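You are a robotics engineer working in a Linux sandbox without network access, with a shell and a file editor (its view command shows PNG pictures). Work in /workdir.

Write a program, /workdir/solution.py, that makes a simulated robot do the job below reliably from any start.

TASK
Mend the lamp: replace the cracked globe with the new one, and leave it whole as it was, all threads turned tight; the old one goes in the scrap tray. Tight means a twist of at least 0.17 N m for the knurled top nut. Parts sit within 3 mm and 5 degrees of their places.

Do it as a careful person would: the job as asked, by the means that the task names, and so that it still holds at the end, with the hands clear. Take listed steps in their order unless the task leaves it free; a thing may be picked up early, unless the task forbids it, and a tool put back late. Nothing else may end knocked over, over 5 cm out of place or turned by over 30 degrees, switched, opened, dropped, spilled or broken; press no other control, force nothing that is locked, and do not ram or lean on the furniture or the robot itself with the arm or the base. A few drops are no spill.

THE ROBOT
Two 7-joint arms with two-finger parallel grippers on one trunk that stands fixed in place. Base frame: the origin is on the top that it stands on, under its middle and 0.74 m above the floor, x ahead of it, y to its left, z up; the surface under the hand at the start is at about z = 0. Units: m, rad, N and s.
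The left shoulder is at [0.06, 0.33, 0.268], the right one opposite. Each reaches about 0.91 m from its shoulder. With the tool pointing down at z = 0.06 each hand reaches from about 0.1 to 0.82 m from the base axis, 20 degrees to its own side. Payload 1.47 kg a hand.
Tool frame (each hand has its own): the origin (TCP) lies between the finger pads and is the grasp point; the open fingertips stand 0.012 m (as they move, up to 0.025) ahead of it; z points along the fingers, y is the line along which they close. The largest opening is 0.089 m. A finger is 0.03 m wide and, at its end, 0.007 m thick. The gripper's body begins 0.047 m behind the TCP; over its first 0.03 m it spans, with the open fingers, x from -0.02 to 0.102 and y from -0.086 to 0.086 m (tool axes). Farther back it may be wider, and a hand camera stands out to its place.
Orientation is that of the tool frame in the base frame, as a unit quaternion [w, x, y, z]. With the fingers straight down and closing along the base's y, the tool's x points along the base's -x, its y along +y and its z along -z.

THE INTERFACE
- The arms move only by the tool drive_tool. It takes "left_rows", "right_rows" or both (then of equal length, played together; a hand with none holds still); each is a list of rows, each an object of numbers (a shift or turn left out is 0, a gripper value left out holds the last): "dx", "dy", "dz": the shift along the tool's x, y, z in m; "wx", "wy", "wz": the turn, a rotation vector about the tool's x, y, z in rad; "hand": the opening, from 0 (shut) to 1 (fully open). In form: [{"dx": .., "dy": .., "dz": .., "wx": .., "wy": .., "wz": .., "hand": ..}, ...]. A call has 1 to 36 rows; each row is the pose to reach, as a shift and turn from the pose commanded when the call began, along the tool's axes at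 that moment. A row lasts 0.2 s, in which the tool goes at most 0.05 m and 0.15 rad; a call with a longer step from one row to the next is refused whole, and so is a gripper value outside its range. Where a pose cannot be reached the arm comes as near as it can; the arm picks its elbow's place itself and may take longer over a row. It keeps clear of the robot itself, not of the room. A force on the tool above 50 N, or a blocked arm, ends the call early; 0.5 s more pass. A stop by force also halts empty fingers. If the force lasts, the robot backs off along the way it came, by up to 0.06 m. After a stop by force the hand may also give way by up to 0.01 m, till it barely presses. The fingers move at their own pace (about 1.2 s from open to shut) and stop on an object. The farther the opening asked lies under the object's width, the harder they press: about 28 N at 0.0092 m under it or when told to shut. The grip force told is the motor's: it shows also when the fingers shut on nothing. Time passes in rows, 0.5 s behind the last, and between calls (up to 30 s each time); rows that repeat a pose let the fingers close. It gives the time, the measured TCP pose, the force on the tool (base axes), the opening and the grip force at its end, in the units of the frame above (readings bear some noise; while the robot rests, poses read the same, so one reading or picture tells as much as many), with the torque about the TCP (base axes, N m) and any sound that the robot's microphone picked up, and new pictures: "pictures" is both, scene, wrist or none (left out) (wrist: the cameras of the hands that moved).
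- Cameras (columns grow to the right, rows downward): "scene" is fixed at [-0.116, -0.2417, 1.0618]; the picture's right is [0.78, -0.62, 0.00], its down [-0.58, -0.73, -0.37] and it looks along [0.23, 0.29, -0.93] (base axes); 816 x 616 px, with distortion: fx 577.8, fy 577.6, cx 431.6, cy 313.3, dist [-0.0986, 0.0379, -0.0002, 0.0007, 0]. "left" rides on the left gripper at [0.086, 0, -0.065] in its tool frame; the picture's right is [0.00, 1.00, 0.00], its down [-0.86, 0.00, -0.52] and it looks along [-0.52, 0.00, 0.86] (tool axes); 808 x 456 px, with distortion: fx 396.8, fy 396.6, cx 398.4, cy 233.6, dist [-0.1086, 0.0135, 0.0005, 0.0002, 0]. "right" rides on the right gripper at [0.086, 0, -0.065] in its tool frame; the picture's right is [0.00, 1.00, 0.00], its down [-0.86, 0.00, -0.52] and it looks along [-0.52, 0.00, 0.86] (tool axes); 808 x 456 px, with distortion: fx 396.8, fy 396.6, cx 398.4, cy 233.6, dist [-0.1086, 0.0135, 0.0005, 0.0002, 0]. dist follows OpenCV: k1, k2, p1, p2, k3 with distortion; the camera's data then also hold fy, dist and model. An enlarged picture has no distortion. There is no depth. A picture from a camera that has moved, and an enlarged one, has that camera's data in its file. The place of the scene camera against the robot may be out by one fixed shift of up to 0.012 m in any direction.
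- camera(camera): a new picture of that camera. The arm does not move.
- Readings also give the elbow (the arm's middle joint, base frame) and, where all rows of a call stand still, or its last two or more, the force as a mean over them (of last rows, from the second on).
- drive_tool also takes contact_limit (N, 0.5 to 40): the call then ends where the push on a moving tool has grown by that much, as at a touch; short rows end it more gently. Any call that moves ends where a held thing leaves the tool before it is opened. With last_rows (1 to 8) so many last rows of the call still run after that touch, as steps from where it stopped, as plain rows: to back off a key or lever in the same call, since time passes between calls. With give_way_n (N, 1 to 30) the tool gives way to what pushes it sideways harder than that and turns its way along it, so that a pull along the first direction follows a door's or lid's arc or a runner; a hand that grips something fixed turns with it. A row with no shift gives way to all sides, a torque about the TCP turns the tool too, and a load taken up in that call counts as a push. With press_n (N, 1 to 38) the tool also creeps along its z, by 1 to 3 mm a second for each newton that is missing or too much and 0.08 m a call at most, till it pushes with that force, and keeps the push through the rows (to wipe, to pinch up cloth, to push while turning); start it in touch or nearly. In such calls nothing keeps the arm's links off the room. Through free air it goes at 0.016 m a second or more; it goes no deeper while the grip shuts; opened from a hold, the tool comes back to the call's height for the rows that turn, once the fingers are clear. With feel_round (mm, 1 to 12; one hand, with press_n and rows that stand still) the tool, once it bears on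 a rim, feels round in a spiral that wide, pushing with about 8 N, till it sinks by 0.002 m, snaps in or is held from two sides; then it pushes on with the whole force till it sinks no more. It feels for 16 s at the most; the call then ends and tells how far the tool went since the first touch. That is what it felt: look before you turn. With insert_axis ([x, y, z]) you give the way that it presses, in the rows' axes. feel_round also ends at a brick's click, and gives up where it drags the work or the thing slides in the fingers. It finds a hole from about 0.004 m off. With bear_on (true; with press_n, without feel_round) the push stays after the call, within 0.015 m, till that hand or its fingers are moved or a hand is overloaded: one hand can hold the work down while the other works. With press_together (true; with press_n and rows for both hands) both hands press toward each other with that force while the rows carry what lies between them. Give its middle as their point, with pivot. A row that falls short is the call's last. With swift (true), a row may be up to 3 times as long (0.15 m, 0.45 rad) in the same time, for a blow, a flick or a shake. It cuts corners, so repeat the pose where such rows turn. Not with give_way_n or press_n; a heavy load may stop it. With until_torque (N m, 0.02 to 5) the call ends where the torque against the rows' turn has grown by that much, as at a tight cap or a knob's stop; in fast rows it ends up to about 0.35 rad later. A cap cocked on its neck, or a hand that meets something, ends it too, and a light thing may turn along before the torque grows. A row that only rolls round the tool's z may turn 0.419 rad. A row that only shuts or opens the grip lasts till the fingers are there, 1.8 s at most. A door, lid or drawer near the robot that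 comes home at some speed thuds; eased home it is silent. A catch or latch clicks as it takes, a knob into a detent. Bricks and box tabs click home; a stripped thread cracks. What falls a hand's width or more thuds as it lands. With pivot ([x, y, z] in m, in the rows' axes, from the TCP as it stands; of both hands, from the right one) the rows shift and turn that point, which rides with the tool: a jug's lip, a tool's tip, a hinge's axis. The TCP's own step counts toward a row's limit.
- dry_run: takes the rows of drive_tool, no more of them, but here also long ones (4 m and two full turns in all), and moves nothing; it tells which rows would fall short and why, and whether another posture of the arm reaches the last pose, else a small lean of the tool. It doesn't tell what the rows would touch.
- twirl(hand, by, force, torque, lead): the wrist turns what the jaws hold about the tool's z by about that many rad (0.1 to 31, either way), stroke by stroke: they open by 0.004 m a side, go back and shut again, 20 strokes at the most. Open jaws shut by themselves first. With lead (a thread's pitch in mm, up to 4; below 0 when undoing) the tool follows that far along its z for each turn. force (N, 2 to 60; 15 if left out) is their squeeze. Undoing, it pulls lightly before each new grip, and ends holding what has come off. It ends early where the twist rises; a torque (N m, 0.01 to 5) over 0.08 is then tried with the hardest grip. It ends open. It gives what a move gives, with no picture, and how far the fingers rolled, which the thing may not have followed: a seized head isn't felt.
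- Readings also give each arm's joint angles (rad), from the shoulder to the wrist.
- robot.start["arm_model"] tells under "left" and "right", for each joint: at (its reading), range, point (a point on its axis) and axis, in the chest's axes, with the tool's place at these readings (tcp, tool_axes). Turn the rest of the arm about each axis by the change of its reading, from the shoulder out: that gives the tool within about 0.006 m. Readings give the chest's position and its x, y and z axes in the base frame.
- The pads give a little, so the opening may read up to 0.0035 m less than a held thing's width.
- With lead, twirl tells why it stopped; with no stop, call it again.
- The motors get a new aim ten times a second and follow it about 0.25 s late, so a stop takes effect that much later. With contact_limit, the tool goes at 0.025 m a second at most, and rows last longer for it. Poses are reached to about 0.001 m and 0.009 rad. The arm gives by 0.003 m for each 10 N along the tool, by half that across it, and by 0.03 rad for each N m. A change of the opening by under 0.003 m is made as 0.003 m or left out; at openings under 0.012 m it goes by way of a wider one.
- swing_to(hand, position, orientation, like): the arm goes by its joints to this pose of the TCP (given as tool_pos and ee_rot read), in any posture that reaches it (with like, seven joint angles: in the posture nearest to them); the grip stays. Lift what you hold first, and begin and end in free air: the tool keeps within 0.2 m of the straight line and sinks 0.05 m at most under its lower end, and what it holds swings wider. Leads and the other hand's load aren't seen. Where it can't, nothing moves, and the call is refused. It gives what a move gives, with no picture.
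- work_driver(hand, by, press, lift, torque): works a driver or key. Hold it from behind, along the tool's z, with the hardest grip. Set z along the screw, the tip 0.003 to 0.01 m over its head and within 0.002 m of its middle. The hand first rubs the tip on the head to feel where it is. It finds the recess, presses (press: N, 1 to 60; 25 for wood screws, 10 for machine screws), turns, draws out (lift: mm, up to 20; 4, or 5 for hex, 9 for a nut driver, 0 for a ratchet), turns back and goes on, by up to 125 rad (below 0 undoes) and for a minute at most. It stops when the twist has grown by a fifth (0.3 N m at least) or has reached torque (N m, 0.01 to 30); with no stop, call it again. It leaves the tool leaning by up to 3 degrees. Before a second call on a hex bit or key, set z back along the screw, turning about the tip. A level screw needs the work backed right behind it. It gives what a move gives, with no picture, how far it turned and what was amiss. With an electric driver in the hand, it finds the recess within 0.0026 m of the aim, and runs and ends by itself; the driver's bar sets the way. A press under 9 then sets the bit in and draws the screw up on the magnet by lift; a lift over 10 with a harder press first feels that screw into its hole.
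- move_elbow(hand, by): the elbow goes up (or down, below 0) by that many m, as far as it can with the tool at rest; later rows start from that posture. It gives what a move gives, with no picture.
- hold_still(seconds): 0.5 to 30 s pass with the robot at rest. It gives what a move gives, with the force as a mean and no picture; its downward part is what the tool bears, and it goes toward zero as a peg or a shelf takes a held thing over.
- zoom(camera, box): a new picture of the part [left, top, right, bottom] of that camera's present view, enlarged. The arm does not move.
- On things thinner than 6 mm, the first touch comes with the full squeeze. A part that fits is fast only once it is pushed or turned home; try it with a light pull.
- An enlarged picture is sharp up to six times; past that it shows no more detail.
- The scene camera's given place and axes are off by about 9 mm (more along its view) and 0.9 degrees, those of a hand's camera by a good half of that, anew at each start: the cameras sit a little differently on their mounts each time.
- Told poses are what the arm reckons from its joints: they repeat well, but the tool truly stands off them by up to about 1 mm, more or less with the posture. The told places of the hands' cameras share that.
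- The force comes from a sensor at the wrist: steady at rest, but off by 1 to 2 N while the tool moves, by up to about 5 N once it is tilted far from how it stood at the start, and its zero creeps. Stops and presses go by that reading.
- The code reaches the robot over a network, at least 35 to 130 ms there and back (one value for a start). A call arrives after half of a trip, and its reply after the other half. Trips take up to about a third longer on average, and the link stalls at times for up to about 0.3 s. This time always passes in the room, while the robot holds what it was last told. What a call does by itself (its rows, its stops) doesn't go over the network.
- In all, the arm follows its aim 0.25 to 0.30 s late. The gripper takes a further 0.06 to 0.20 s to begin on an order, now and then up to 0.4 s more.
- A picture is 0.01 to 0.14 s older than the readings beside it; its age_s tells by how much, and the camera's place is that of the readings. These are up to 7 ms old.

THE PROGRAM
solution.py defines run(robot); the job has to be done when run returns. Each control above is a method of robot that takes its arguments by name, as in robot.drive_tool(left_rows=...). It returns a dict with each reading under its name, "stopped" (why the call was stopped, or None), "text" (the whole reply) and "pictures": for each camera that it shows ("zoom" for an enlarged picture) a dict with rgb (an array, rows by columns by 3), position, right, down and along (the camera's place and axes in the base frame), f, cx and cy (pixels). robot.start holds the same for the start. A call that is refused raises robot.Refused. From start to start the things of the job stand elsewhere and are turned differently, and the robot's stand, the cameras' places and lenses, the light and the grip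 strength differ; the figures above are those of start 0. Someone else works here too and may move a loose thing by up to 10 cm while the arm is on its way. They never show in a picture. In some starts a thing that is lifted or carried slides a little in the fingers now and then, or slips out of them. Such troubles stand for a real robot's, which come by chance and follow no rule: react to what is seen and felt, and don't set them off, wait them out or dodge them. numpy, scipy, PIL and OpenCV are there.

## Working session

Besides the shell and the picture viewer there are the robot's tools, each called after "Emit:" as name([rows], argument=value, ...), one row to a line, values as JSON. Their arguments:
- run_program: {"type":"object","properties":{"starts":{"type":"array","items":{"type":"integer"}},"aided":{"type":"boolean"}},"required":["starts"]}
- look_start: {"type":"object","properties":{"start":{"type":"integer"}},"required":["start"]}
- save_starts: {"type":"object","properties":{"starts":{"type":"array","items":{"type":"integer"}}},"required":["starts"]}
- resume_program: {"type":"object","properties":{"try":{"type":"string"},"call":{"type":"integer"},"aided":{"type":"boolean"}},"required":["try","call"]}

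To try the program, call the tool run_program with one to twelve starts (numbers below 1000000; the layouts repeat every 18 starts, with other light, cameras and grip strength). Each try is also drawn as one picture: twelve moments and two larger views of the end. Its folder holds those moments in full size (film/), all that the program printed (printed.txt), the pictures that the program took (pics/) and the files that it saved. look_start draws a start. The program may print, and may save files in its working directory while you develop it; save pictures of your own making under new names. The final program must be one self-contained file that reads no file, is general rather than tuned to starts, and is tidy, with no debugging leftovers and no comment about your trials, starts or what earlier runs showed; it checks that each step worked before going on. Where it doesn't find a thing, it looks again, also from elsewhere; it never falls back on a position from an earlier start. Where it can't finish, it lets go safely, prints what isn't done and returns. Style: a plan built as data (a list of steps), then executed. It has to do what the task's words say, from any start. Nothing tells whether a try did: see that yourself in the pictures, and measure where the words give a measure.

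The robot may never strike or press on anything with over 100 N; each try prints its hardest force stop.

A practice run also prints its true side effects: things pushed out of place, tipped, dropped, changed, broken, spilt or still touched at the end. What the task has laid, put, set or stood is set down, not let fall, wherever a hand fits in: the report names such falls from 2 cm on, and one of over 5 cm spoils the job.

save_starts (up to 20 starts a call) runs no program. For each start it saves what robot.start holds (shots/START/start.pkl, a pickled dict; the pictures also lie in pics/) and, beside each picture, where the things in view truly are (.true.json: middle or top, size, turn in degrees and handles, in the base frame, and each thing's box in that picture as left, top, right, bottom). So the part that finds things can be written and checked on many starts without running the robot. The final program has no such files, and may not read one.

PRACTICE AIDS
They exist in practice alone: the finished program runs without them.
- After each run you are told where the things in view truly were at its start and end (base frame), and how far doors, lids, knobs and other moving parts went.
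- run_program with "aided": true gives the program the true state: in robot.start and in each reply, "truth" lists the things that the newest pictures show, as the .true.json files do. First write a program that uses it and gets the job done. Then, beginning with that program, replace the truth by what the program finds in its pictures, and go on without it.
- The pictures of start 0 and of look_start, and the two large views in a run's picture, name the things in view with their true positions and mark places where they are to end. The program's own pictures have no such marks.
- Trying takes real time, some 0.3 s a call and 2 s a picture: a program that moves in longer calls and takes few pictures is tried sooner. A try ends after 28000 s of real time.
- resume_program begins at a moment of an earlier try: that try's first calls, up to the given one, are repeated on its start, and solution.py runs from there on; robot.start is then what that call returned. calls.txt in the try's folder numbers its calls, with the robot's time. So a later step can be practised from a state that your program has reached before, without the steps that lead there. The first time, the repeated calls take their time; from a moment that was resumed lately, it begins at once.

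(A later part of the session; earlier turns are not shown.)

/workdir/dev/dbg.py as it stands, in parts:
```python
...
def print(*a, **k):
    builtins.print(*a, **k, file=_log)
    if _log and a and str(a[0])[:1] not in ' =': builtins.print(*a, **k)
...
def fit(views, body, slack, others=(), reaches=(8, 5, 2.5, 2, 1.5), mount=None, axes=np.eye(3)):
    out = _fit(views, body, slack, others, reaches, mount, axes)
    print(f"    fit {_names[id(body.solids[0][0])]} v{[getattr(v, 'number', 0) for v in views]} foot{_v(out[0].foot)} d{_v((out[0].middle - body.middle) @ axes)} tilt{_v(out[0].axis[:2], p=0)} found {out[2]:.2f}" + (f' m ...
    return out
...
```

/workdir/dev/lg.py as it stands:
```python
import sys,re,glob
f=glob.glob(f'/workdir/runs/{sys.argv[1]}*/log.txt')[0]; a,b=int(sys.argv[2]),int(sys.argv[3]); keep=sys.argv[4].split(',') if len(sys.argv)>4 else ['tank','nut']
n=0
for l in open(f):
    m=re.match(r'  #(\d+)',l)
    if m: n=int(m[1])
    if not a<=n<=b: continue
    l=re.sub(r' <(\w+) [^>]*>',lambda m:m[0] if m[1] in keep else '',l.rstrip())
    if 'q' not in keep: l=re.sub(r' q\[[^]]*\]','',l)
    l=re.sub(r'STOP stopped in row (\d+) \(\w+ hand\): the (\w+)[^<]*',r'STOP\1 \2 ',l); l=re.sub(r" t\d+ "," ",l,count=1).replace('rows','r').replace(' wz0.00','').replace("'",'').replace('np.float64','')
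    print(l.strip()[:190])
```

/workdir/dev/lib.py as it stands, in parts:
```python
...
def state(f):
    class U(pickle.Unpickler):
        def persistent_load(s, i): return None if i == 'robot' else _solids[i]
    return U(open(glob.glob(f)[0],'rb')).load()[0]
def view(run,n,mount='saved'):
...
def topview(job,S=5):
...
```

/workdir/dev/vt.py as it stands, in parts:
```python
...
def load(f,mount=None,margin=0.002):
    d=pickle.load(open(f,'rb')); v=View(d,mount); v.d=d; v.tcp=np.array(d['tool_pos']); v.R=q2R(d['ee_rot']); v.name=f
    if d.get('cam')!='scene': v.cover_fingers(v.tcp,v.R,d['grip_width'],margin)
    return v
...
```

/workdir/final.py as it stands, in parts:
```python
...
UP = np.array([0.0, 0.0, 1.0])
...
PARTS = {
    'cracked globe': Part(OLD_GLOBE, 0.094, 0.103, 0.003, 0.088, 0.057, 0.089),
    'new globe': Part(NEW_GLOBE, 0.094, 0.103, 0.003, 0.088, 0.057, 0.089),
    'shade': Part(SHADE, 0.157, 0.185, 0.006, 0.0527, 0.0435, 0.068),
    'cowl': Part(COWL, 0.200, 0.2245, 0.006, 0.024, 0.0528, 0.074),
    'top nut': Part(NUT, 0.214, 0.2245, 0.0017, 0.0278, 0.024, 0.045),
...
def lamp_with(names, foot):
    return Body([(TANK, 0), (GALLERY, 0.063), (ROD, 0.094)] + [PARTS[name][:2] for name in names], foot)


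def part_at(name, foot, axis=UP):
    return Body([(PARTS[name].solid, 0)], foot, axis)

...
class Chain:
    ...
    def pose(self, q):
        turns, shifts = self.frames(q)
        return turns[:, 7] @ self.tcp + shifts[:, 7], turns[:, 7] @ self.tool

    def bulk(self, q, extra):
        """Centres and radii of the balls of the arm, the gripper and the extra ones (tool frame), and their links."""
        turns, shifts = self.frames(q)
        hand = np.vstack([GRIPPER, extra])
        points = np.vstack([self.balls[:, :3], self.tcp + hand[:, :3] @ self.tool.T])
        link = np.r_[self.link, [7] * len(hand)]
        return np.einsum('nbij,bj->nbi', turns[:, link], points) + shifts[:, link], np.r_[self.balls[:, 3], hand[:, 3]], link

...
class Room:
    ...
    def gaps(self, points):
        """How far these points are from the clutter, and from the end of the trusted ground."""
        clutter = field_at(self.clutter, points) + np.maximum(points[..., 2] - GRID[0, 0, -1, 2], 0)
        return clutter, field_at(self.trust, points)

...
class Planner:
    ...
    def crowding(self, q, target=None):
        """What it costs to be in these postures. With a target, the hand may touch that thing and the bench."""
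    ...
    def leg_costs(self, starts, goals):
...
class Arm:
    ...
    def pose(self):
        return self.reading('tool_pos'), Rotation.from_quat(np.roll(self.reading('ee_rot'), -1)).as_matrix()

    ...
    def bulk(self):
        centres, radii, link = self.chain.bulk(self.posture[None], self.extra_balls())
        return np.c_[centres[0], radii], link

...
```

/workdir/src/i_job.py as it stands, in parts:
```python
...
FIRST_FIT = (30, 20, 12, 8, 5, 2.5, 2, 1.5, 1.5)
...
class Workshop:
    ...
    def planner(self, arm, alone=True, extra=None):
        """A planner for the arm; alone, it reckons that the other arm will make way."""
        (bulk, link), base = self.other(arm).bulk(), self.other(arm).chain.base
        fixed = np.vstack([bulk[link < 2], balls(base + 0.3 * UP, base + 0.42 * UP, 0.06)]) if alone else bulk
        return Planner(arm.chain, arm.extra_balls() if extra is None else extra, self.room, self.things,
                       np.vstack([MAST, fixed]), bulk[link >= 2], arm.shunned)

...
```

```bash
cd /workdir; cat dev/lib.py; cat dev/sim.py
```

```text
import sys,glob,json,os
exec(open('/workdir/final.py').read()); exec(open('/workdir/dev/dbg.py').read().split("_call = Arm.call")[0])
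import types
_mod = sys.modules['lampdev'] = types.ModuleType('lampdev')
for _c in (Job, Arm, Chain, Body, Tray, View, Room): _c.__module__ = 'lampdev'; setattr(_mod, _c.__name__, _c)
_solids = [TANK, GALLERY, ROD, NEW_GLOBE, OLD_GLOBE, SHADE, COWL, NUT]
def state(f):
    class U(pickle.Unpickler):
        def persistent_load(s, i): return None if i == 'robot' else _solids[i]
    return U(open(glob.glob(f)[0],'rb')).load()[0]
def view(run,n,mount='saved'):
    d=pickle.load(open(glob.glob(f'/workdir/runs/{run}*/view_{n:03d}.pkl')[0],'rb')); v=View(d['picture'],d['mount'] if isinstance(mount,str) else mount)
    for k in ('clear','roomy'): setattr(v,k,np.unpackbits(d[k])[:v.clear.size].reshape(v.clear.shape))
    v.d=d; v.number=n
    if d['camera']!='scene':
        v.pose,v.width,v.q,v.load,h=d['arms'][d['camera']]
        v.held=v.load and part_at(v.load,v.pose[0]+v.pose[1]@h[0],v.pose[1]@h[1])
    if 'lamp' in d['things']: v.lamp=lamp_with(d['stack'],d['things']['lamp'][0])
    return v
def draw(v,bodies=(),others=(),S=1,box=None):
    im=cv2.resize(np.clip(v.tones**2-4,0,255).astype(np.uint8)[:,:,::-1],None,fx=S,fy=S,interpolation=cv2.INTER_CUBIC)
    cv2.drawContours(im,cv2.findContours(cv2.resize(v.clear,None,fx=S,fy=S,interpolation=0),cv2.RETR_LIST,1)[0],-1,(255,128,0),1)
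    for b in bodies:
        p,n,o,w=edge_offsets(v,b,[x for x in others if x is not b],1.5)
        for u,oo,ww in zip(v.pixels(p),o,w):
            cv2.circle(im,tuple(np.round(((u+.5)*S-.5)*8).astype(int)),8,(0,255,0) if abs(oo)<0.7 and ww>.3 else (0,0,255),-1,shift=3)
    im=im if box is None else im[box[1]*S:box[3]*S,box[0]*S:box[2]*S].copy()
    cv2.putText(im,str(v.number),(5,20),0,.7,(255,255,255),2); return im
def sheet(ims,cols,out='/workdir/dev/m.png'):
    H=max(i.shape[0] for i in ims); W=max(i.shape[1] for i in ims); S=np.zeros(((len(ims)+cols-1)//cols*H,cols*W,3),np.uint8)
    for k,i in enumerate(ims): S[k//cols*H:k//cols*H+i.shape[0],k%cols*W:k%cols*W+i.shape[1]]=i
    cv2.imwrite(out,S)
def topview(job,S=5):
    room=job.room; h=((room.clutter<0)*GRID[...,2]).max(2)
    im=np.zeros(h.shape+(3,),np.uint8); im[room.bare>0]=(40,90,130); im[h>0]=np.stack([h[h>0]*600+60]*3,-1); im[abs(room.trust-.02)<.008]=(0,200,200)
    im=cv2.resize(im,None,fx=S,fy=S,interpolation=0)
    P=lambda p: tuple(int(x) for x in ((np.array(p)[:2]-GRID[0,0,0,:2])/CELL*S+S/2)[::-1])
    for b in job.things.values(): cv2.circle(im,P(b.foot),int(b.radius/CELL*S),(0,255,0),1)
    for b in ([.06,.33],[.06,-.33],[0,0]): cv2.circle(im,P(b),int(.057/CELL*S),(255,0,0),1)
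    return im[15*S:110*S,20*S:140*S]
"""Kinematic dry run of the plan: python3 dev/sim.py START... (start pictures only)"""
import copy
exec(open('/workdir/dev/lib.py').read())
np.set_printoptions(precision=2, suppress=True, linewidth=200)
LAY={**{k:'A' for k in (0,3,10,16,17)},**{k:'B' for k in (1,2,4,6,7,8,11,14,15)},5:'C',9:'D',12:'E',13:'F'}
WALL={'A':(0,.63),'C':(0,.63),'B':(225,.33),'D':(180,.12),'E':(180,.44),'F':(180,.29)}
SIDE=dict(A=.9,B=.4,C=1.,D=1.15,E=1.,F=.55)
V='-v' in sys.argv
class Fake:
    class Refused(Exception): pass
    def __init__(s,n,job):
        s.t=0; s.wall=9; s.L=LAY[n%18]; s.gap=9; s.log=[]
        s.ch={a.side:a.chain for a in job.arms}; s.q={a.side:a.posture for a in job.arms}; s.w={k:.089 for k in s.ch}
    def go(s,k,q):
        line=np.linspace(s.q[k],q,12); c,r,l=s.ch[k].bulk(line,finger_balls(.05)); a,d=WALL[s.L]
        w=np.minimum(d+.1-c[:,l>=2]@[np.cos(np.radians(a)),np.sin(np.radians(a)),0],SIDE[s.L]-c[:,l>=2]@[np.sin(np.radians(a)),-np.cos(np.radians(a)),0])-r[l>=2]; s.wall=min(s.wall,w.min())
        if V and w.min()<.02: i,j=np.unravel_index(w.argmin(),w.shape); print('       WALL',w.min().round(3),'at',i,'link',l[l>=2][j],c[i,l>=2][j],line[i])
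        o='left' if k=='right' else 'right'; c2,r2,_=s.ch[o].bulk(s.q[o][None],finger_balls(.05)); g=ball_gap(c[:,l>=2],r[l>=2],c2[0],r2); s.gap=min(s.gap,g.min())
        if V and g.min()<.005: print('       ARMS',g.round(3))
        s.t+=abs(q-s.q[k]).max()*1.3+.6; s.q[k]=q
    def rep(s):
        out={'stopped':None,'fingers rolled':40.}
        for k in s.ch:
            p,a=s.ch[k].pose(s.q[k][None]); out.update({k+'_tool_pos':p[0],k+'_ee_rot':np.roll(Rotation.from_matrix(a[0]).as_quat(),1),k+'_joint angles':s.q[k],k+'_grip_width':s.w[k]})
        return out
    def swing_to(s,hand,position,orientation,like):
        s.go(hand,np.array(like)); s.log.append(hand[0])
        if V: print('     swing',hand,np.array(position),np.array(like))
        return s.rep()
    def drive_tool(s,left_rows=None,right_rows=None,**o):
        k='left' if left_rows else 'right'; p,a=s.ch[k].pose(s.q[k][None]); q=s.q[k][None]
        for row in left_rows or right_rows:
            m=np.array([row[x] for x in ROW_KEYS]); q,ok=s.ch[k].solve(q,p+a[0]@m[:3],a@turned(m[3:]),rounds=8)
        s.go(k,q[0]); s.w[k]=max(row['hand']*.089,.04); return s.rep()
    def twirl(s,hand,**o):
        r=s.rep(); r['stopped']='come off'; r[hand+'_gripper_force']=28; return r
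_look=Workshop.look
Workshop.look=lambda s,c,focus=None,picture=None: _look(s,c,focus,picture) if picture else None
def _sight(s,arm,name,view=None): s.mounts.setdefault(arm.side,None)
Job.sight=_sight; Job.see_load=lambda *a:None; Job.set_scene_camera=lambda s:None; Job.shut_on=lambda s,a,n:a.set_jaws(0.); Job.comes_free=lambda s,a,w=0:w>0 or s.undone>37.9 and sys._getframe(1).f_code.co_name=='unscrew'
Job.part_on_lamp=lambda s,v,n,k: part_at(n,s.things['lamp'].foot+PARTS[n].seat*UP)
Job.lower_load=lambda s,a,f,e:(s.bring_load(a,f),0.)[1]
Job.wrench=lambda s,st,e:(s.rise(s.reach_nut(np.sign(st)).arm),[0.3 if st>0 else 0]*3)[1]
for n in ('check_spot','watch'): setattr(Job,n,lambda *a,**k:None)
fit=lambda v,b,*a,**k:(b,None,1.)
_travel=Job.travel
def travel(s,st):
    r=s.robot; r.log.append(f'|{st.cost:.0f}')
    if V: print('   travel',st.arm.side,st.cost,st.arm.load)
    _travel(s,st)
Job.travel=travel
_so=Job.stand_on
def so(s,arm,foot,above): s.robot.log.append(f'@{arm.load[-4:]}({foot[0]*100:.0f},{foot[1]*100:.0f})'); _so(s,arm,foot,above)
Job.stand_on=so

import resource
for N in [int(a) for a in sys.argv[1:] if a!='-v']:
    job=state(sorted(glob.glob(f'/workdir/runs/02[23]_start{N}/state_1_call*.pkl'))[-1])
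    r=Fake(N,job); t=time.process_time(); print(f'--- {N} {r.L}')
    job.robot=r
    for a in job.arms: a.robot=r
    job.views=[]
    Job.__new__=lambda c,*a: job if a else object.__new__(c); Job.__init__=lambda s,r:None
    for k,v in dict(globals().get('FRESH',{})).items(): setattr(job,k,copy.deepcopy(v))
    if PLAN[0][1] is Job.survey: del PLAN[0]
    run(r)
    print(f'  sim {r.t:.0f} cpu {time.process_time()-t:.0f} MB {resource.getrusage(0).ru_maxrss//1024} wall {r.wall:.3f} arms {r.gap:.3f}',''.join(r.log),flush=True)
```

```bash
cd /workdir; python3 dev/lg.py 038_start66 152 198 nut,shade,cowl | cut -c1-200;  python3 dev/lg.py 038_start66 245 290 nut,shade,cowl | cut -c1-200; python3 dev/lg.py 038_start67 255 280 cowl | cut -c1-200
```

```text
#152 l r1  p[71.0 150.0 248.4] e[0.2 -0.2 0.7] r[-1 -10 5] w23.2/29 F[2.0 -1.3 0.4] T0.03
#153 l r4 wz-1.57  p[70.9 150.0 248.6] e[0.1 -0.2 0.2] r[4 -7 7] w23.2/28 F[0.0 0.0 0.6] T0.02
#154 l r11 {contact: (7.3)} p[70.5 150.2 260.8] e[-0.3 -0.0 0.2] r[4 -7 5] w23.2/28 F[0.1 -0.2 -0.6] T0.00 <nut [71 150 242] y129 t0>
#155 l r2  p[69.8 150.1 340.3] e[-1.0 -0.1 0.3] r[4 -7 3] w23.2/28 F[0.0 -0.2 -0.4] T0.01 <nut [70 150 321] y129 t0>
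set_aside
travel left cost 24.6
#156 r swing  p[161.0 -102.2 550.2] e[-0.7 -0.5 0.2] r[4 -6 0] w88.7/0 F[0.1 -0.5 0.0] T0.02
#157 r swing  p[63.2 -128.1 549.8] e[-0.2 -0.3 -0.2] r[2 1 -2] w88.7/0 F[0.0 0.1 0.0] T0.00 like[2.19 -0.62 -0.25 1.55 -0.18 2.19 -2.01]
#158 r swing  p[-104.8 -104.0 399.3] e[-0.0 -0.5 -0.7] r[-3 -2 0] w88.7/0 F[0.2 0.2 -0.2] T0.01
#159 l swing  p[185.1 -255.1 340.6] e[0.1 -0.1 0.6] r[0 2 -2] w23.2/28 F[-0.2 0.2 -0.4] T0.01 <nut [185 -255 318] y-40 t0>
#160 camera {camera: left}
fit nut v[11] foot[184.9 -255.5 312.7] d[0.0 -0.4 0.1] tilt[2 -0] found 0.10
fit nut v[11] foot[185.1 -254.2 309.7] d[0.2 0.9 3.1] tilt[-1 1] found 0.73
#161 l r8 wz-0.00  p[185.0 -256.4 56.5] e[0.1 -0.5 0.6] r[-2 0 -0] w23.2/28 F[0.1 -0.3 0.0] T0.02 <nut [185 -256 32] y-40 t0>
#162 l r4 {contact: 5} p[185.5 -255.6 35.5] e[0.6 0.3 -0.4] r[2 2 -0] w23.2/28 F[0.3 0.1 -0.2] T0.02 <nut [185 -256 11] y-40 t0>
#163 l r8 wz-0.00 {contact: 3.5} p[184.8 -256.7 34.0] e[-0.1 -0.8 13.1] r[0 2 -0] w23.2/28 F[0.0 -0.1 0.4] T0.01 STOP4 force
#164 l r1  p[184.8 -256.7 33.9] e[-0.1 -0.8 -0.1] r[0 2 0] w44.5/0 F[0.0 0.0 0.3] T0.01
#165 l r6  p[185.0 -255.2 249.8] e[0.1 0.7 -0.2] r[0 2 0] w44.5/0 F[0.0 -0.4 -0.1] T0.02
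==== step 3 set the cowl aside at call 165
take left cost 28.8 cowl
travel left cost 28.8
#166 l swing  p[70.8 150.6 340.0] e[-0.0 0.4 0.0] r[-1 2 -3] w44.5/0 F[-0.3 -0.1 0.2] T0.02
#167 camera {camera: left}
fit lamp v[12] foot[72.5 150.2 -0.0] d[1.7 -0.1 0.0] tilt[0 0] found 0.81
#168 l r3  p[72.4 150.4 253.4] e[-0.1 0.3 -0.6] r[-0 -0 -1] w73.5/0 F[0.0 -0.2 0.4] T0.02
#169 camera {camera: left}
fit lamp v[13] foot[72.2 150.4 -0.0] d[-0.3 0.3 -0.0] tilt[-0 0] found 0.82
fit cowl v[13] foot[72.1 150.4 200.0] d[-0.1 0.0 -0.0] tilt[0 0] found 0.88
#170 l r7 {contact: 5} p[72.4 150.3 223.4] e[0.3 -0.1 -0.6] r[-0 -0 -1] w73.5/0 F[0.0 -0.1 0.1] T0.01
#171 l r1  p[72.4 150.3 223.6] e[0.3 -0.1 -0.4] r[-1 2 -1] w53.2/27 F[0.0 0.0 0.3] T0.01
#172 l r10 {contact: (7.15)} p[72.3 150.7 252.9] e[0.2 0.3 -0.2] r[-1 2 1] w53.2/27 F[0.0 -0.2 0.0] T0.01 <cowl [72 150 236] y103 t0>
#173 l r3 wz-0.00  p[72.1 150.7 340.2] e[0.0 0.3 0.2] r[-1 2 1] w53.2/27 F[-0.3 -0.1 0.0] T0.00 <cowl [71 150 323] y103 t0>
set_aside
travel left cost 25.5
#174 l swing  p[215.0 90.2 340.2] e[0.0 0.2 0.2] r[-3 4 1] w53.2/27 F[-0.1 0.2 0.0] T0.01 <cowl [215 89 324] y170 t0>
#175 camera {camera: left}
fit cowl v[14] foot[214.9 89.9 316.2] d[0.2 0.1 0.0] tilt[4 3] found 0.97
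fit cowl v[14] foot[215.1 89.7 316.4] d[0.4 0.2 -0.2] tilt[0 8] found 0.94
#176 l r8  p[214.8 90.6 49.7] e[-0.2 0.4 0.7] r[-3 4 -1] w53.2/28 F[0.1 -0.1 0.0] T0.00 <cowl [215 90 33] y170 t0>
#177 l r4 {contact: 5} p[215.0 90.3 28.8] e[0.0 0.1 -0.2] r[-3 4 1] w53.2/27 F[0.0 0.0 -0.2] T0.02 <cowl [215 90 12] y170 t0>
#178 l r8 {contact: 3.5} p[214.9 90.2 23.8] e[-0.1 -0.0 9.8] r[-3 4 1] w53.2/27 F[-0.1 -0.1 0.1] T0.01 STOP4 force <cowl [215 90 7] y170 t0>
#179 l r1  p[214.9 90.2 23.8] e[-0.1 -0.0 0.0] r[-3 4 -0] w74.5/0 F[-0.2 0.0 0.4] T0.02
#180 l r8 wz-0.00  p[214.9 90.0 340.0] e[-0.1 -0.2 -0.0] r[-4 2 -3] w74.5/0 F[-0.1 -0.1 0.1] T0.01
==== step 4 set the shade aside at call 180
take left cost 28.2 shade
travel left cost 28.2
#181 l swing  p[72.2 150.6 340.2] e[-0.0 0.2 0.2] r[-2 -3 0] w74.5/0 F[0.1 -0.2 0.4] T0.02
#182 camera {camera: left}
fit lamp v[15] foot[73.0 149.8 -0.0] d[0.8 -0.6 -0.0] tilt[-0 0] found 0.79
#183 l r3  p[73.4 150.2 239.4] e[0.4 0.4 -0.6] r[3 0 3] w68.5/0 F[0.2 -0.1 0.5] T0.01
#184 camera {camera: left}
fit lamp v[16] foot[72.3 150.1 -0.0] d[-0.7 0.3 -0.0] tilt[-0 0] found 0.79
fit shade v[16] foot[72.3 150.2 157.0] d[0.0 0.1 -0.0] tilt[-0 -0] found 0.84
#185 l r7 {contact: 5} p[72.1 150.1 209.6] e[-0.2 -0.1 -0.1] r[3 0 3] w68.5/0 F[-0.2 0.0 0.2] T0.01
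#186 l r1  p[72.1 150.1 209.8] e[-0.2 -0.1 0.1] r[-0 -0 3] w42.0/27 F[-0.1 -0.1 0.4] T0.01
#187 l r11 wz-0.00 {contact: (7.2)} p[72.3 149.9 243.1] e[-0.0 -0.3 0.3] r[-0 -0 3] w42.0/28 F[0.0 0.0 -0.3] T0.00 <shade [72 150 212] y103 t0>
#188 l r3  p[72.4 150.5 340.0] e[0.1 0.3 -0.0] r[3 0 3] w42.0/28 F[0.0 -0.1 -0.8] T0.01 <shade [72 150 309] y103 t0>
set_aside
travel left cost 22.4
#189 r swing  p[-180.0 -185.6 550.8] e[-0.1 -0.0 0.8] r[1 1 -5] w88.7/0 F[0.0 0.3 -0.1] T0.00 like[2.60 -0.37 0.00 1.42 -0.00 2.09 -2.17]
#190 l swing  p[-10.3 -180.2 339.5] e[-0.3 -0.2 -0.5] r[2 -2 -8] w41.5/28 F[0.1 -0.1 -0.5] T0.01 <shade [-10 -180 303] y158 t1>
#191 camera {camera: left}
fit shade v[17] foot[-10.1 -180.0 286.8] d[0.1 -0.1 0.0] tilt[-2 -2] found 0.15
fit shade v[17] foot[-9.9 -180.4 280.8] d[0.2 0.2 6.0] tilt[-10 1] found 0.86
#192 l r7  p[-10.5 -180.1 83.4] e[-0.4 -0.4 -0.3] r[2 -2 2] w41.5/28 F[-0.1 -0.3 -0.5] T0.01 <shade [-10 -180 46] y158 t1>
#193 l r4 {contact: 5} p[-9.8 -180.0 64.1] e[0.3 -0.3 0.4] r[2 -2 2] w41.5/28 F[0.2 -0.2 -0.5] T0.01 <shade [-10 -180 27] y158 t1>
#194 l r8 {contact: 3.5} p[-10.6 -179.8 58.7] e[-0.5 -0.1 10.0] r[2 -0 2] w41.5/28 F[-0.4 -0.1 0.1] T0.01 STOP5 force <shade [-10 -180 22] y158 t0>
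#195 l r1  p[-10.5 -179.8 58.7] e[-0.4 -0.1 0.0] r[2 -0 -0] w67.5/0 F[-0.1 -0.1 0.3] T0.02
#196 l r6 wz-0.00  p[-10.1 -179.2 289.7] e[-0.0 0.5 -0.3] r[2 2 -0] w67.3/0 F[0.3 -0.5 -0.4] T0.02
==== step 5 put the cracked globe in the scrap tray at call 196
take left cost 33.3 cracked globe
travel left cost 33.3
#197 l swing  p[72.3 150.5 339.5] e[0.0 0.4 -0.5] r[-3 -1 -5] w67.5/0 F[0.3 0.0 0.3] T0.02
#198 camera {camera: left}
fit lamp v[18] foot[72.5 149.6 -0.0] d[0.2 -0.5 -0.0] tilt[0 -0] found 0.83
#245 l r7 {contact: 5} p[-9.1 -179.7 52.8] e[0.6 0.1 0.1] r[2 2 3] w68.0/0 F[0.0 -0.4 0.2] T0.01
#246 l r1  p[-9.1 -179.7 52.8] e[0.6 0.1 0.1] r[2 2 3] w41.5/27 F[-0.2 -0.3 0.2] T0.01
#247 l r6  p[-9.8 -179.6 279.6] e[-0.1 0.2 -0.4] r[1 4 3] w41.5/28 F[-0.4 0.0 -0.5] T0.02 <shade [-11 -179 248] y158 t0>
travel left cost 30.1
#248 l swing  p[71.1 151.3 339.7] e[-0.0 0.4 -0.3] r[-3 3 -0] w41.5/28 F[0.1 -0.3 -0.2] T0.02 like[1.38 -1.04 0.06 2.47 0.05 1.71 0.80] <shade [70 152 309] y144 t0>
put_on_lamp left
#249 l r2  p[23.8 184.7 297.1] e[0.4 -0.1 -0.1] r[-2 1 -0] w41.5/27 F[-0.3 0.3 -0.6] T0.02 <shade [23 185 266] y145 t0>
#250 camera {camera: left}
fit shade v[30] foot[23.1 184.9 244.3] d[-0.2 0.1 0.1] tilt[1 2] found 0.98
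fit shade v[30] foot[23.1 184.9 244.2] d[-0.2 0.1 0.2] tilt[-2 2] found 0.96
fit lamp v[30] foot[72.3 150.6 -0.0] d[1.1 -0.4 0.0] tilt[-0 -0] found 0.67
#251 l r2  p[73.1 149.7 297.1] e[0.2 -0.6 -0.2] r[-1 3 -0] w41.5/28 F[-0.1 -0.3 -0.3] T0.01 <shade [72 150 266] y145 t0>
#252 l r11 {contact: 5} p[72.6 150.3 243.1] e[-0.3 0.0 0.3] r[-2 1 -0] w41.5/28 F[-0.1 0.1 -1.2] T0.01 <shade [72 151 212] y145 t0>
#253 l r22 {contact: 3.5} p[72.5 149.7 209.6] e[-0.4 -0.6 9.8] r[-2 1 -0] w41.5/27 F[-0.4 0.0 0.6] T0.00 STOP19 force <shade [72 150 179] y145 t0>
#254 l r1  p[72.5 149.7 209.6] e[-0.4 -0.6 0.0] r[-2 1 -0] w68.5/0 F[-0.4 -0.1 0.2] T0.00
#255 l r4  p[72.4 150.7 340.8] e[-0.5 0.4 0.8] r[-3 3 -0] w68.5/0 F[-0.1 -0.1 0.2] T0.00
==== step 8 put the cowl back at call 255
take right cost 23.9 cowl
travel right cost 23.9
#256 l swing  p[334.9 274.9 550.4] e[0.5 0.4 0.4] r[2 1 -1] w68.5/0 F[-0.5 -0.4 0.3] T0.02
#257 r swing  p[-6.1 -211.6 550.3] e[0.3 -0.6 0.3] r[2 2 3] w88.5/0 F[0.0 0.4 0.0] T0.01 like[2.13 -0.73 -0.01 1.62 -0.01 2.25 2.13]
#258 r swing  p[145.3 -217.3 550.2] e[-0.3 -0.0 0.2] r[-2 0 2] w88.5/0 F[0.0 0.1 0.2] T0.01
#259 r swing  p[215.1 89.9 339.5] e[0.3 0.0 -0.5] r[-6 -1 -1] w88.5/0 F[0.0 0.1 -0.3] T0.01
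#260 camera {camera: right}
fit cowl v[31] foot[215.8 90.0 -0.0] d[1.0 0.1 -0.0] tilt[-0 -0] found 0.87
#261 r r8  p[215.7 90.0 54.3] e[-0.1 0.0 0.3] r[-4 -3 -1] w73.5/0 F[-0.5 0.4 0.2] T0.01
#262 camera {camera: right}
fit cowl v[32] foot[216.1 89.2 -0.0] d[0.3 -0.8 -0.0] tilt[0 0] found 0.93
#263 r r7 {contact: 5} p[216.5 88.7 24.4] e[0.4 -0.5 0.4] r[2 0 -1] w73.5/0 F[0.1 0.2 0.0] T0.00
#264 r r1  p[216.4 88.7 24.5] e[0.3 -0.5 0.5] r[4 1 -1] w52.5/27 F[0.1 0.0 0.4] T0.01
#265 r r8  p[216.1 88.5 339.6] e[0.0 -0.7 -0.4] r[2 2 1] w52.5/27 F[0.0 0.4 -0.7] T0.00 <cowl [216 88 322] y169 t0>
travel right cost 13.7
#266 l swing  p[317.3 220.8 550.4] e[-0.6 -0.3 0.4] r[2 0 -1] w68.5/0 F[-0.3 -0.3 0.5] T0.02
#267 r swing  p[72.5 150.7 340.3] e[0.2 0.1 0.3] r[-1 -4 5] w52.5/26 F[0.0 0.2 -0.3] T0.01 like[1.69 0.01 -0.15 1.71 0.00 1.42 -1.20] <cowl [72 151 323] y125 t0>
put_on_lamp right
#268 r r2  p[97.5 140.3 269.1] e[0.3 0.3 0.6] r[2 2 3] w52.5/27 F[0.1 0.2 -0.4] T0.01 <cowl [97 140 251] y125 t0>
#269 camera {camera: right}
fit cowl v[33] foot[97.1 139.6 244.0] d[-0.1 -0.8 1.1] tilt[2 -2] found 0.94
fit cowl v[33] foot[97.6 139.5 243.6] d[-0.6 -0.8 1.5] tilt[-2 -1] found 0.91
fit lamp v[33] foot[71.8 149.9 -0.0] d[-0.4 -0.7 -0.0] tilt[0 0] found 0.77
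#270 r r1  p[72.2 150.5 270.0] e[0.0 -0.1 0.4] r[0 0 3] w52.5/27 F[0.0 0.3 -0.3] T0.01 <cowl [72 150 252] y125 t0>
#271 r r3 {contact: 5} p[72.3 150.9 255.0] e[0.1 0.3 0.4] r[0 0 3] w52.5/28 F[-0.1 0.2 -0.2] T0.01 <cowl [72 151 237] y125 t0>
#272 r r20 {contact: 3.5} p[72.4 151.1 224.6] e[0.2 0.5 9.5] r[2 -0 3] w52.5/27 F[-0.1 0.1 0.4] T0.01 STOP18 force <cowl [72 151 207] y125 t0>
#273 r r1  p[72.4 151.1 224.6] e[0.2 0.5 0.0] r[2 -0 -0] w74.5/0 F[-0.1 0.3 0.1] T0.01
#274 r r3  p[72.2 149.8 339.5] e[0.0 -0.8 -0.5] r[0 2 -0] w74.5/0 F[0.1 0.4 -0.3] T0.01
==== step 9 start the top nut on its thread at call 274
take left cost 21.8 top nut
travel left cost 21.8
#275 r swing  p[169.7 -96.6 468.2] e[-0.1 0.0 0.4] r[3 3 2] w74.5/0 F[0.1 0.3 0.1] T0.00
#276 r swing  p[9.5 -121.7 549.9] e[-0.9 -0.1 -0.1] r[-2 -6 -0] w74.5/0 F[-0.1 0.0 0.1] T0.00
#277 r swing  p[-3.8 -57.7 549.5] e[-0.2 -0.5 -0.5] r[-4 -2 0] w74.5/0 F[0.1 0.2 0.0] T0.01 like[1.80 -0.37 0.00 1.42 -0.00 2.09 -1.20]
#278 l swing  p[184.2 -255.7 339.5] e[-0.6 0.1 -0.5] r[2 1 1] w68.5/0 F[0.9 -0.2 -0.4] T0.03
#279 camera {camera: left}
fit nut v[34] foot[185.6 -255.8 0.0] d[0.7 -0.0 0.0] tilt[0 0] found 0.90
#280 l r8 wz-0.00  p[185.9 -256.4 58.1] e[0.3 -0.6 -0.7] r[4 0 -1] w45.2/0 F[-0.6 -0.2 0.4] T0.01
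#281 camera {camera: left}
fit nut v[35] foot[185.6 -256.6 0.0] d[0.0 -0.8 0.0] tilt[0 -0] found 0.72
#282 l r7 wz-0.00 {contact: 5} p[185.7 -256.5 27.7] e[0.1 0.1 -0.1] r[2 1 -1] w45.2/0 F[-0.3 -0.4 0.5] T0.02
#283 l r1  p[185.6 -256.3 27.5] e[-0.0 0.3 -0.3] r[2 1 -1] w24.8/28 F[-0.3 -0.6 0.5] T0.01
#284 l r8  p[185.3 -256.1 340.1] e[-0.3 0.5 0.1] r[2 1 -1] w24.8/28 F[-0.2 -0.4 0.3] T0.02 <nut [185 -257 322] y-40 t0>
travel left cost 29.7
#285 r swing  p[-60.4 -86.5 664.5] e[0.5 -0.1 0.2] r[-6 2 1] w74.5/0 F[-0.2 0.1 -0.2] T0.00
#286 r swing  p[150.4 -278.2 668.9] e[-0.0 -0.9 0.2] r[-2 2 1] w74.5/0 F[-0.1 0.2 0.3] T0.00
#287 r swing  p[159.3 -437.8 549.6] e[0.1 0.3 -0.4] r[4 2 1] w74.5/0 F[0.0 0.3 0.3] T0.01
#288 r swing  p[340.1 -330.1 549.5] e[0.1 -0.2 -0.5] r[-1 2 2] w74.5/0 F[0.1 0.2 0.1] T0.00
#289 l swing  p[71.8 150.1 340.1] e[-0.0 0.2 0.1] r[-0 -2 1] w24.8/28 F[0.1 -0.1 -0.3] T0.01 <nut [71 150 322] y-109 t0>
put_on_lamp left
#290 l r2  p[59.7 151.9 272.0] e[-0.5 -0.1 -0.3] r[-0 -2 3] w24.0/28 F[-0.2 -0.2 -0.1] T0.01 <nut [59 152 254] y-115 t0>
#255 r r8  p[289.3 -47.9 53.6] e[-0.2 -0.3 -0.4] r[-2 6 5] w73.6/0 F[0.1 -0.2 -0.4] T0.01
#256 camera {camera: right}
fit cowl v[33] foot[289.0 -45.4 -0.0] d[-0.5 2.1 -0.0] tilt[0 -0] found 0.67
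#257 r r1  p[288.7 -45.8 54.4] e[-0.3 -0.4 0.4] r[-1 4 5] w73.6/0 F[0.2 -0.3 -0.3] T0.01
#258 r r7 {contact: 5} p[288.8 -45.9 24.4] e[-0.2 -0.5 0.4] r[-1 4 5] w73.6/0 F[0.1 -0.2 -0.3] T0.01
#259 r r1  p[288.8 -46.0 24.3] e[-0.2 -0.6 0.3] r[-1 4 1] w52.8/28 F[-0.1 -0.4 -0.1] T0.01
#260 r r8  p[288.1 -46.2 339.2] e[-0.9 -0.8 -0.8] r[-1 4 -6] w52.8/28 F[-0.2 -0.1 -1.3] T0.01 <cowl [289 -45 322] y130 t0>
travel right cost 28.9
#261 r swing  p[186.2 -339.7 517.0] e[1.1 -0.2 0.3] r[0 2 1] w52.8/28 F[0.3 -0.1 -0.8] T0.01 <cowl [188 -337 499] y80 t0>
REFUSED swing_to it found no way there; nothing moved
#261 r swing  p[186.2 -339.7 517.0] e[-9.0 329.6 86.7] r[-314 -337 2053] w52.8/28 F[0.3 -0.1 -0.8] T0.01 like[0.27 0.22 -1.80 1.46 0.35 2.10 1.01] <cowl [188 -337 499] y80 t0>
#262 r swing  p[261.0 -525.7 449.6] e[0.1 -0.4 -0.5] r[3 -1 -3] w52.8/27 F[0.3 -0.1 -1.5] T0.07 <cowl [261 -516 436] y26 t33>
REFUSED swing_to it found no way there; nothing moved
#262 r swing  p[261.0 -525.7 449.6] e[55.1 135.8 28.9] r[100 -417 985] w52.8/27 F[0.3 -0.1 -1.5] T0.07 like[0.24 0.17 -1.70 1.47 0.33 2.10 0.97] <cowl [261 -516 436] y26 t33>
#263 r swing  p[252.0 -597.1 415.7] e[1.0 -0.3 -0.6] r[4 -1 -2] w52.8/28 F[0.4 -0.5 -1.8] T0.08 like[0.14 -0.11 -1.22 1.56 0.24 2.13 0.77] <cowl [253 -588 401] y0 t35>
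#264 r swing  p[217.4 -651.5 414.4] e[0.9 0.2 0.2] r[-3 -0 -1] w52.8/27 F[0.1 -0.1 -1.8] T0.04 <cowl [219 -645 398] y-25 t28>
#265 r swing  p[175.2 -678.0 458.2] e[0.6 -0.1 -0.4] r[0 3 2] w52.8/28 F[-0.1 -0.1 -1.3] T0.02 <cowl [176 -676 440] y-50 t15>
#266 r swing  p[150.7 -669.4 521.1] e[-0.2 -0.3 0.1] r[-2 0 1] w52.8/28 F[0.2 -0.2 -0.9] T0.02 <cowl [150 -672 502] y-67 t0>
#267 r swing  p[218.7 -304.4 339.6] e[-0.1 -0.3 -0.4] r[2 4 1] w52.8/28 F[0.0 -0.2 -0.9] T0.02 like[1.31 1.66 -2.79 2.35 0.52 2.39 0.78] <cowl [220 -305 320] y-28 t1>
put the cowl back: the right arm took another posture than planned
recover
travel right cost 25.0
#268 r swing  p[162.1 -467.7 432.4] e[0.2 -0.6 0.1] r[0 0 -0] w52.8/28 F[-0.1 -0.2 -0.3] T0.01 like[1.36 1.25 -2.90 2.25 0.31 1.85 2.09] <cowl [164 -474 414] y-108 t15>
#269 r swing  p[218.6 -303.8 339.7] e[-0.2 0.3 -0.3] r[-2 1 -6] w52.8/28 F[0.1 -0.2 -1.1] T0.02 like[1.31 1.66 -2.79 2.35 0.52 2.39 2.38] <cowl [221 -306 320] y-120 t0>
put the cowl back: the right arm took another posture than planned
recover
travel right cost 26.3
#270 r swing  p[81.0 -470.7 395.8] e[-0.2 -0.3 -0.3] r[-3 -2 -1] w52.8/27 F[0.3 -0.1 -0.9] T0.02 like[1.06 1.12 -2.90 2.27 0.18 1.97 0.14] <cowl [81 -473 377] y-16 t3>
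REFUSED swing_to it found no way there; nothing moved
#270 r swing  p[81.0 -470.7 395.8] e[-137.8 -166.6 55.8] r[16 42 -196] w52.8/27 F[0.3 -0.1 -0.9] T0.02 like[1.31 1.66 -2.79 2.35 0.52 2.39 0.38] <cowl [81 -473 377] y-16 t3>
#271 r swing  p[167.5 -394.9 378.1] e[0.2 -0.3 -0.5] r[2 -2 -4] w52.8/27 F[0.0 -0.2 -0.7] T0.01 <cowl [169 -398 359] y-11 t1>
#272 r swing  p[218.5 -304.3 339.4] e[-0.3 -0.2 -0.6] r[-3 0 -3] w52.8/28 F[0.0 -0.3 -0.7] T0.01 <cowl [221 -308 321] y-5 t1>
put_on_lamp right
#273 r r2 wz-0.00  p[225.7 -278.0 268.5] e[-0.6 -0.3 -0.0] r[-2 2 -1] w52.8/27 F[0.2 -0.3 -0.8] T0.02 <cowl [228 -282 249] y-5 t1>
#274 camera {camera: right}
fit cowl v[34] foot[226.8 -279.2 242.9] d[0.3 -1.5 1.6] tilt[2 1] found 0.64
fit cowl v[34] foot[227.0 -278.4 241.6] d[-0.5 -1.4 2.9] tilt[3 5] found 0.91
fit lamp v[34] foot[220.8 -299.9 -0.0] d[2.0 4.2 -0.0] tilt[0 0] found 0.65
#275 r r1  p[219.0 -300.1 271.2] e[-0.4 -0.6 -0.2] r[-3 3 -1] w52.8/26 F[-0.1 0.1 -0.7] T0.01 <cowl [221 -304 252] y-5 t1>
#276 r r3 wz-0.00 {contact: 5} p[219.0 -300.2 256.0] e[-0.4 -0.7 -0.4] r[-2 2 -1] w52.8/28 F[0.1 0.1 -0.7] T0.01 <cowl [221 -304 237] y-5 t1>
#277 r r20 {contact: 3.5} p[219.3 -299.3 248.2] e[-0.1 0.2 31.3] r[-3 0 -1] w52.8/27 F[0.1 -0.1 -1.1] T0.00 STOP7 force <cowl [221 -303 229] y-5 t1>
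#278 r r9 {press_n: 6} p[218.7 -299.4 230.1] e[-0.7 0.1 -18.1] r[-2 2 1] w52.8/28 F[0.6 2.4 -0.1] T0.01 <cowl [220 -303 211] y-5 t1>
#279 r r1  p[219.4 -300.4 229.9] e[-0.0 -0.9 -0.2] r[-2 2 0] w74.1/0 F[0.0 -0.1 -0.6] T0.01 <cowl [221 -302 207] y0 t0>
#280 r r3  p[220.0 -299.2 338.8] e[0.6 0.3 -1.2] r[-3 0 -3] w74.1/0 F[0.1 -0.1 -0.5] T0.01
==== step 9 start the top nut on its thread at call 280
take right cost 5.5 top nut
travel right cost 5.5
```

```bash
cd /workdir; cat > dev/t63.py <<'E'
exec(open('/workdir/dev/lib.py').read())
np.set_printoptions(precision=2, suppress=True, linewidth=200)
job=state('/workdir/runs/038_start63/state_9_call*.pkl'); arm=job.arms[0]
cv2.imwrite('/workdir/dev/m.png',topview(job,8))
qs=np.array([[0.72,-0.47,-0.50,2.11,-0.22,1.45,1.56],[0.94,-0.28,-0.69,2.11,-0.04,1.08,1.69],[-1.04,0.18,1.47,1.94,-0.16,1.44,1.85],[-1.99,0.41,2.52,1.85,-0.23,1.62,1.94],[-2.22,0.89,2.40,2.17,-0.55,1.69,1.78]])
pl=job.planner(arm)
for a,b in zip(qs,qs[1:]):
    q=np.linspace(a,b,7); c,r,l=arm.chain.bulk(q,pl.extra); cl,gr=job.room.gaps(c[:,l>=2]); cl=cl-r[l>=2]
    print(pl.crowding(q), 'clutter',cl.min(1)*100, 'link',l[l>=2][cl.argmin(1)], 'z',arm.chain.pose(q)[0][:,2])
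    k=np.unravel_index(cl.argmin(),cl.shape); print(c[:,l>=2][k], r[l>=2][k[1]])
print(pl.leg_costs(qs[:1],qs[-1:]), pl.leg_costs(qs[:-1],qs[1:]))
q=np.linspace(qs[0],qs[-1],15); print(pl.crowding(q)); print(arm.chain.pose(q)[0])
E
OMP_NUM_THREADS=1 python3 dev/t63.py
```

```text
[0.55 0.27 0.08 0.   0.   0.   3.71] clutter [4.17 4.42 4.68 4.96 5.23 5.5  5.77] link [2 2 2 2 2 2 2] z [0.34 0.33 0.32 0.32 0.31 0.3  0.3 ]
[0.01 0.27 0.27] 0.05
[ 3.71  1.94  8.65 14.34 24.46 24.    9.48] clutter [ 5.77  3.44  1.71  0.9  -0.09 -0.18  1.56] link [2 2 2 2 2 2 2] z [0.3  0.29 0.27 0.25 0.23 0.22 0.24]
[0.11 0.27 0.27] 0.05
[9.48 4.34 1.05 0.   0.   0.   0.  ] clutter [1.56 2.67 3.85 5.08 6.31 7.52 8.68] link [2 2 2 2 2 2 2] z [0.24 0.26 0.28 0.31 0.34 0.37 0.4 ]
[0.13 0.29 0.27] 0.05
[0. 0. 0. 0. 0. 0. 0.] clutter [ 8.68  8.96  9.22  9.48  9.74  9.99 10.24] link [2 2 2 2 2 2 2] z [0.4  0.4  0.39 0.38 0.37 0.36 0.34]
[0.13 0.36 0.27] 0.05
[5755.52] [ 3.64 74.75 15.31  2.1 ]
[   0.55    3.78    8.2    19.21 1037.53 1052.07 1064.18 1071.32 1063.68 1056.33 1042.2  1032.77   13.72    0.      0.  ]
[[0.42 0.3  0.34]
 [0.42 0.31 0.32]
 [0.42 0.32 0.3 ]
 [0.42 0.33 0.27]
 [0.41 0.33 0.23]
 [0.4  0.34 0.2 ]
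 [0.39 0.34 0.17]
 [0.38 0.34 0.15]
 [0.38 0.34 0.15]
 [0.38 0.34 0.15]
 [0.38 0.34 0.17]
 [0.38 0.35 0.2 ]
 [0.39 0.37 0.24]
 [0.38 0.39 0.29]
 [0.36 0.42 0.34]]
```

View /workdir/dev/m.png

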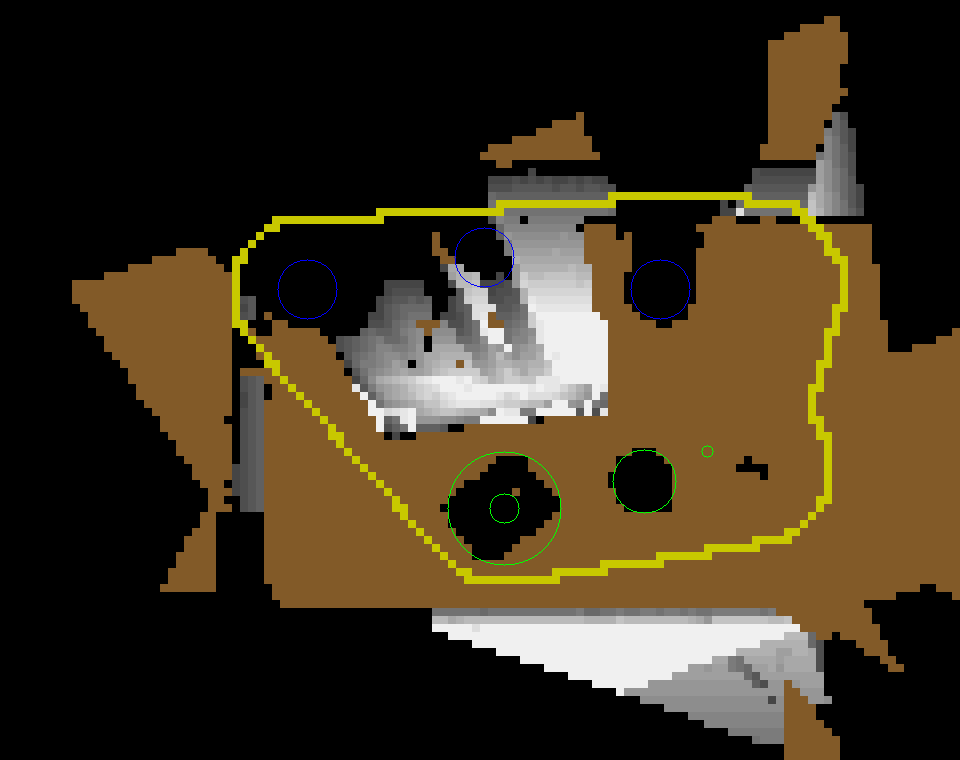

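```bash
cd /workdir; ls shots | tr '\n' ' '; ls shots/9; python3 -c "
import json,glob
for f in glob.glob('shots/9/**/*scene*.true.json',recursive=True)+glob.glob('pics/**/*9*scene*.true.json',recursive=True)[:1]:
    for t in json.load(open(f)) if isinstance(json.load(open(f)),list) else json.load(open(f))['things']: print(t)
"; ls runs/*/state_1_call* | tr '\n' ' '
```

```text
0 1 10 11 12 13 14 15 16 17 18 19 2 20 21 22 23 24 25 26 27 28 29 3 30 31 32 33 34 35 4 5 6 7 8 9 pics
start.pkl
{'name': 'new globe', 'centre': [0.391, 0.502, 0.04], 'size': [0.058, 0.058, 0.08], 'yaw': 16.0, 'tilt': 0, 'foot_top_z': [0.0, 0.08], 'box': [561, 479, 621, 561]}
{'name': 'lamp shade', 'centre': [0.42, 0.3, 0.179], 'size': [0.118, 0.118, 0.043], 'yaw': 90.0, 'tilt': 0, 'foot_top_z': [0.157, 0.2], 'box': [457, 312, 552, 376]}
{'name': 'vent cowl', 'centre': [0.42, 0.3, 0.207], 'size': [0.054, 0.051, 0.014], 'yaw': 90.0, 'tilt': 0, 'foot_top_z': [0.2, 0.214], 'box': [483, 297, 529, 332]}
{'name': 'knurled top nut', 'centre': [0.42, 0.3, 0.224], 'size': [0.025, 0.025, 0.019], 'yaw': 90.0, 'tilt': 0, 'foot_top_z': [0.214, 0.233], 'box': [497, 292, 518, 314]}
{'name': 'cracked globe', 'centre': [0.42, 0.3, 0.134], 'size': [0.058, 0.058, 0.08], 'yaw': 90.0, 'tilt': 0, 'foot_top_z': [0.094, 0.174], 'box': [478, 370, 523, 391]}
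{'name': 'scrap tray', 'top': [0.47, 0.04, 0.004], 'size': [0.16, 0.12], 'yaw': 128.0}
{'name': 'lamp leaflet', 'centre': [0.218, 0.022, 0.133], 'size': [0.42, 0.193, 0.265], 'yaw': 96.0, 'tilt': 0, 'foot_top_z': [0.0, 0.265], 'box': [437, 84, 665, 372]}
{'name': 'scrap tray', 'centre': [0.47, 0.04, 0.02], 'size': [0.17, 0.13, 0.04], 'yaw': 128.0, 'tilt': 0, 'foot_top_z': [0.0, 0.04], 'box': [339, 261, 469, 359]}
{'name': 'lamp tank', 'centre': [0.42, 0.3, 0.112], 'size': [0.12, 0.12, 0.224], 'yaw': 90.0, 'tilt': 0, 'foot_top_z': [0.0, 0.224], 'box': [453, 367, 543, 458]}
runs/015_start0/state_1_call9.pkl runs/015_start2/state_1_call9.pkl runs/020_start12/state_1_call13.pkl runs/020_start3/state_1_call9.pkl runs/022_start0/state_1_call7.pkl runs/022_start1/state_1_call8.pkl runs/022_start12/state_1_call11.pkl runs/022_start2/state_1_call7.pkl runs/022_start23/state_1_call10.pkl runs/022_start3/state_1_call8.pkl runs/022_start30/state_1_call10.pkl runs/022_start4/state_1_call7.pkl runs/022_start5/state_1_call8.pkl runs/022_start9/state_1_call7.pkl runs/023_start10/state_1_call7.pkl runs/023_start11/state_1_call8.pkl runs/023_start13/state_1_call10.pkl runs/023_start15/state_1_call8.pkl runs/023_start16/state_1_call7.pkl runs/023_start17/state_1_call7.pkl runs/023_start27/state_1_call7.pkl runs/023_start31/state_1_call10.pkl runs/023_start6/state_1_call8.pkl runs/023_start7/state_1_call7.pkl runs/023_start8/state_1_call7.pkl runs/024_start36/state_1_call7.pkl runs/024_start37/state_1_call7.pkl runs/024_start41/state_1_call8.pkl runs/024_start45/state_1_call7.pkl runs/024_start48/state_1_call12.pkl runs/024_start49/state_1_call10.pkl runs/036_start36/state_1_call7.pkl runs/036_start49/state_1_call10.pkl runs/036_start55/state_1_call7.pkl runs/038_start56/state_1_call7.pkl runs/038_start57/state_1_call8.pkl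 runs/038_start59/state_1_call10.pkl runs/038_start63/state_1_call7.pkl runs/038_start66/state_1_call10.pkl runs/038_start67/state_1_call17.pkl 
```

```bash
cd /workdir; cat > dev/t_on.py <<'E'
exec(open('/workdir/dev/lib.py').read())
order=['new globe','shade','cowl','top nut']
for run in ('038_start56','038_start57','038_start59','038_start63','038_start66','038_start67'):
    out=[]
    for n in range(6,44):
        try: v=view(run,n)
        except IndexError: break
        if v.d['camera']=='scene' or v.load or v.d['mount'] is None: continue
        if np.linalg.norm(v.pose[0][:2]-v.lamp.foot[:2])>.01 or v.pose[0][2]<.275: continue
        st=v.d['stack']; f=v.lamp.foot
        def sc(name,below): return fit([v],part_at(name,f+PARTS[name].seat*UP),[.002,.002,.003,.02,.02,0],[lamp_with(below,f)],FIRST_FIT[3:])[2]
        out.append(f"+{st[-1][-4:]} {sc(st[-1],st[:-1]):.2f}"+(f" -{order[len(st)][-4:]} {sc(order[len(st)],st):.2f}" if len(st)<4 else ''))
    print(run,' | '.join(out))
E
OMP_NUM_THREADS=1 python3 dev/t_on.py
```

```text
038_start56 + nut 0.89 | + nut 0.80 | +cowl 0.74 - nut 0.00 | +hade 0.90 -cowl 0.25 | +lobe 0.87 -hade 0.15 | + nut 0.64 | + nut 0.62 | + nut 0.87 | + nut 0.77
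038_start57 + nut 0.87 | + nut 0.74 | +cowl 0.78 - nut 0.00 | +hade 0.92 -cowl 0.31 | +lobe 0.81 -hade 0.18 | + nut 0.62 | + nut 0.68 | + nut 0.74 | + nut 0.70
038_start59 + nut 0.93 | + nut 0.80 | +cowl 0.84 - nut 0.00 | +hade 0.88 -cowl 0.27 | +lobe 0.84 -hade 0.16 | + nut 0.72 | + nut 0.47 | + nut 0.74 | + nut 0.97
038_start63 + nut 1.00 | + nut 0.97 | +cowl 0.76 - nut 0.00 | +hade 0.86 -cowl 0.25 | +lobe 0.80 -hade 0.25 | + nut 0.57 | + nut 0.67 | + nut 0.90 | + nut 0.90
038_start66 + nut 0.77 | + nut 0.67 | +cowl 0.75 - nut 0.00 | +hade 0.86 -cowl 0.31 | +lobe 0.81 -hade 0.18 | + nut 0.62 | + nut 0.72 | + nut 0.82 | + nut 0.98
038_start67 + nut 1.00 | + nut 0.91 | +cowl 0.79 - nut 0.09 | +hade 0.90 -cowl 0.20 | +lobe 0.76 -hade 0.18 | + nut 0.72 | + nut 0.67 | + nut 0.98 | + nut 1.00
```

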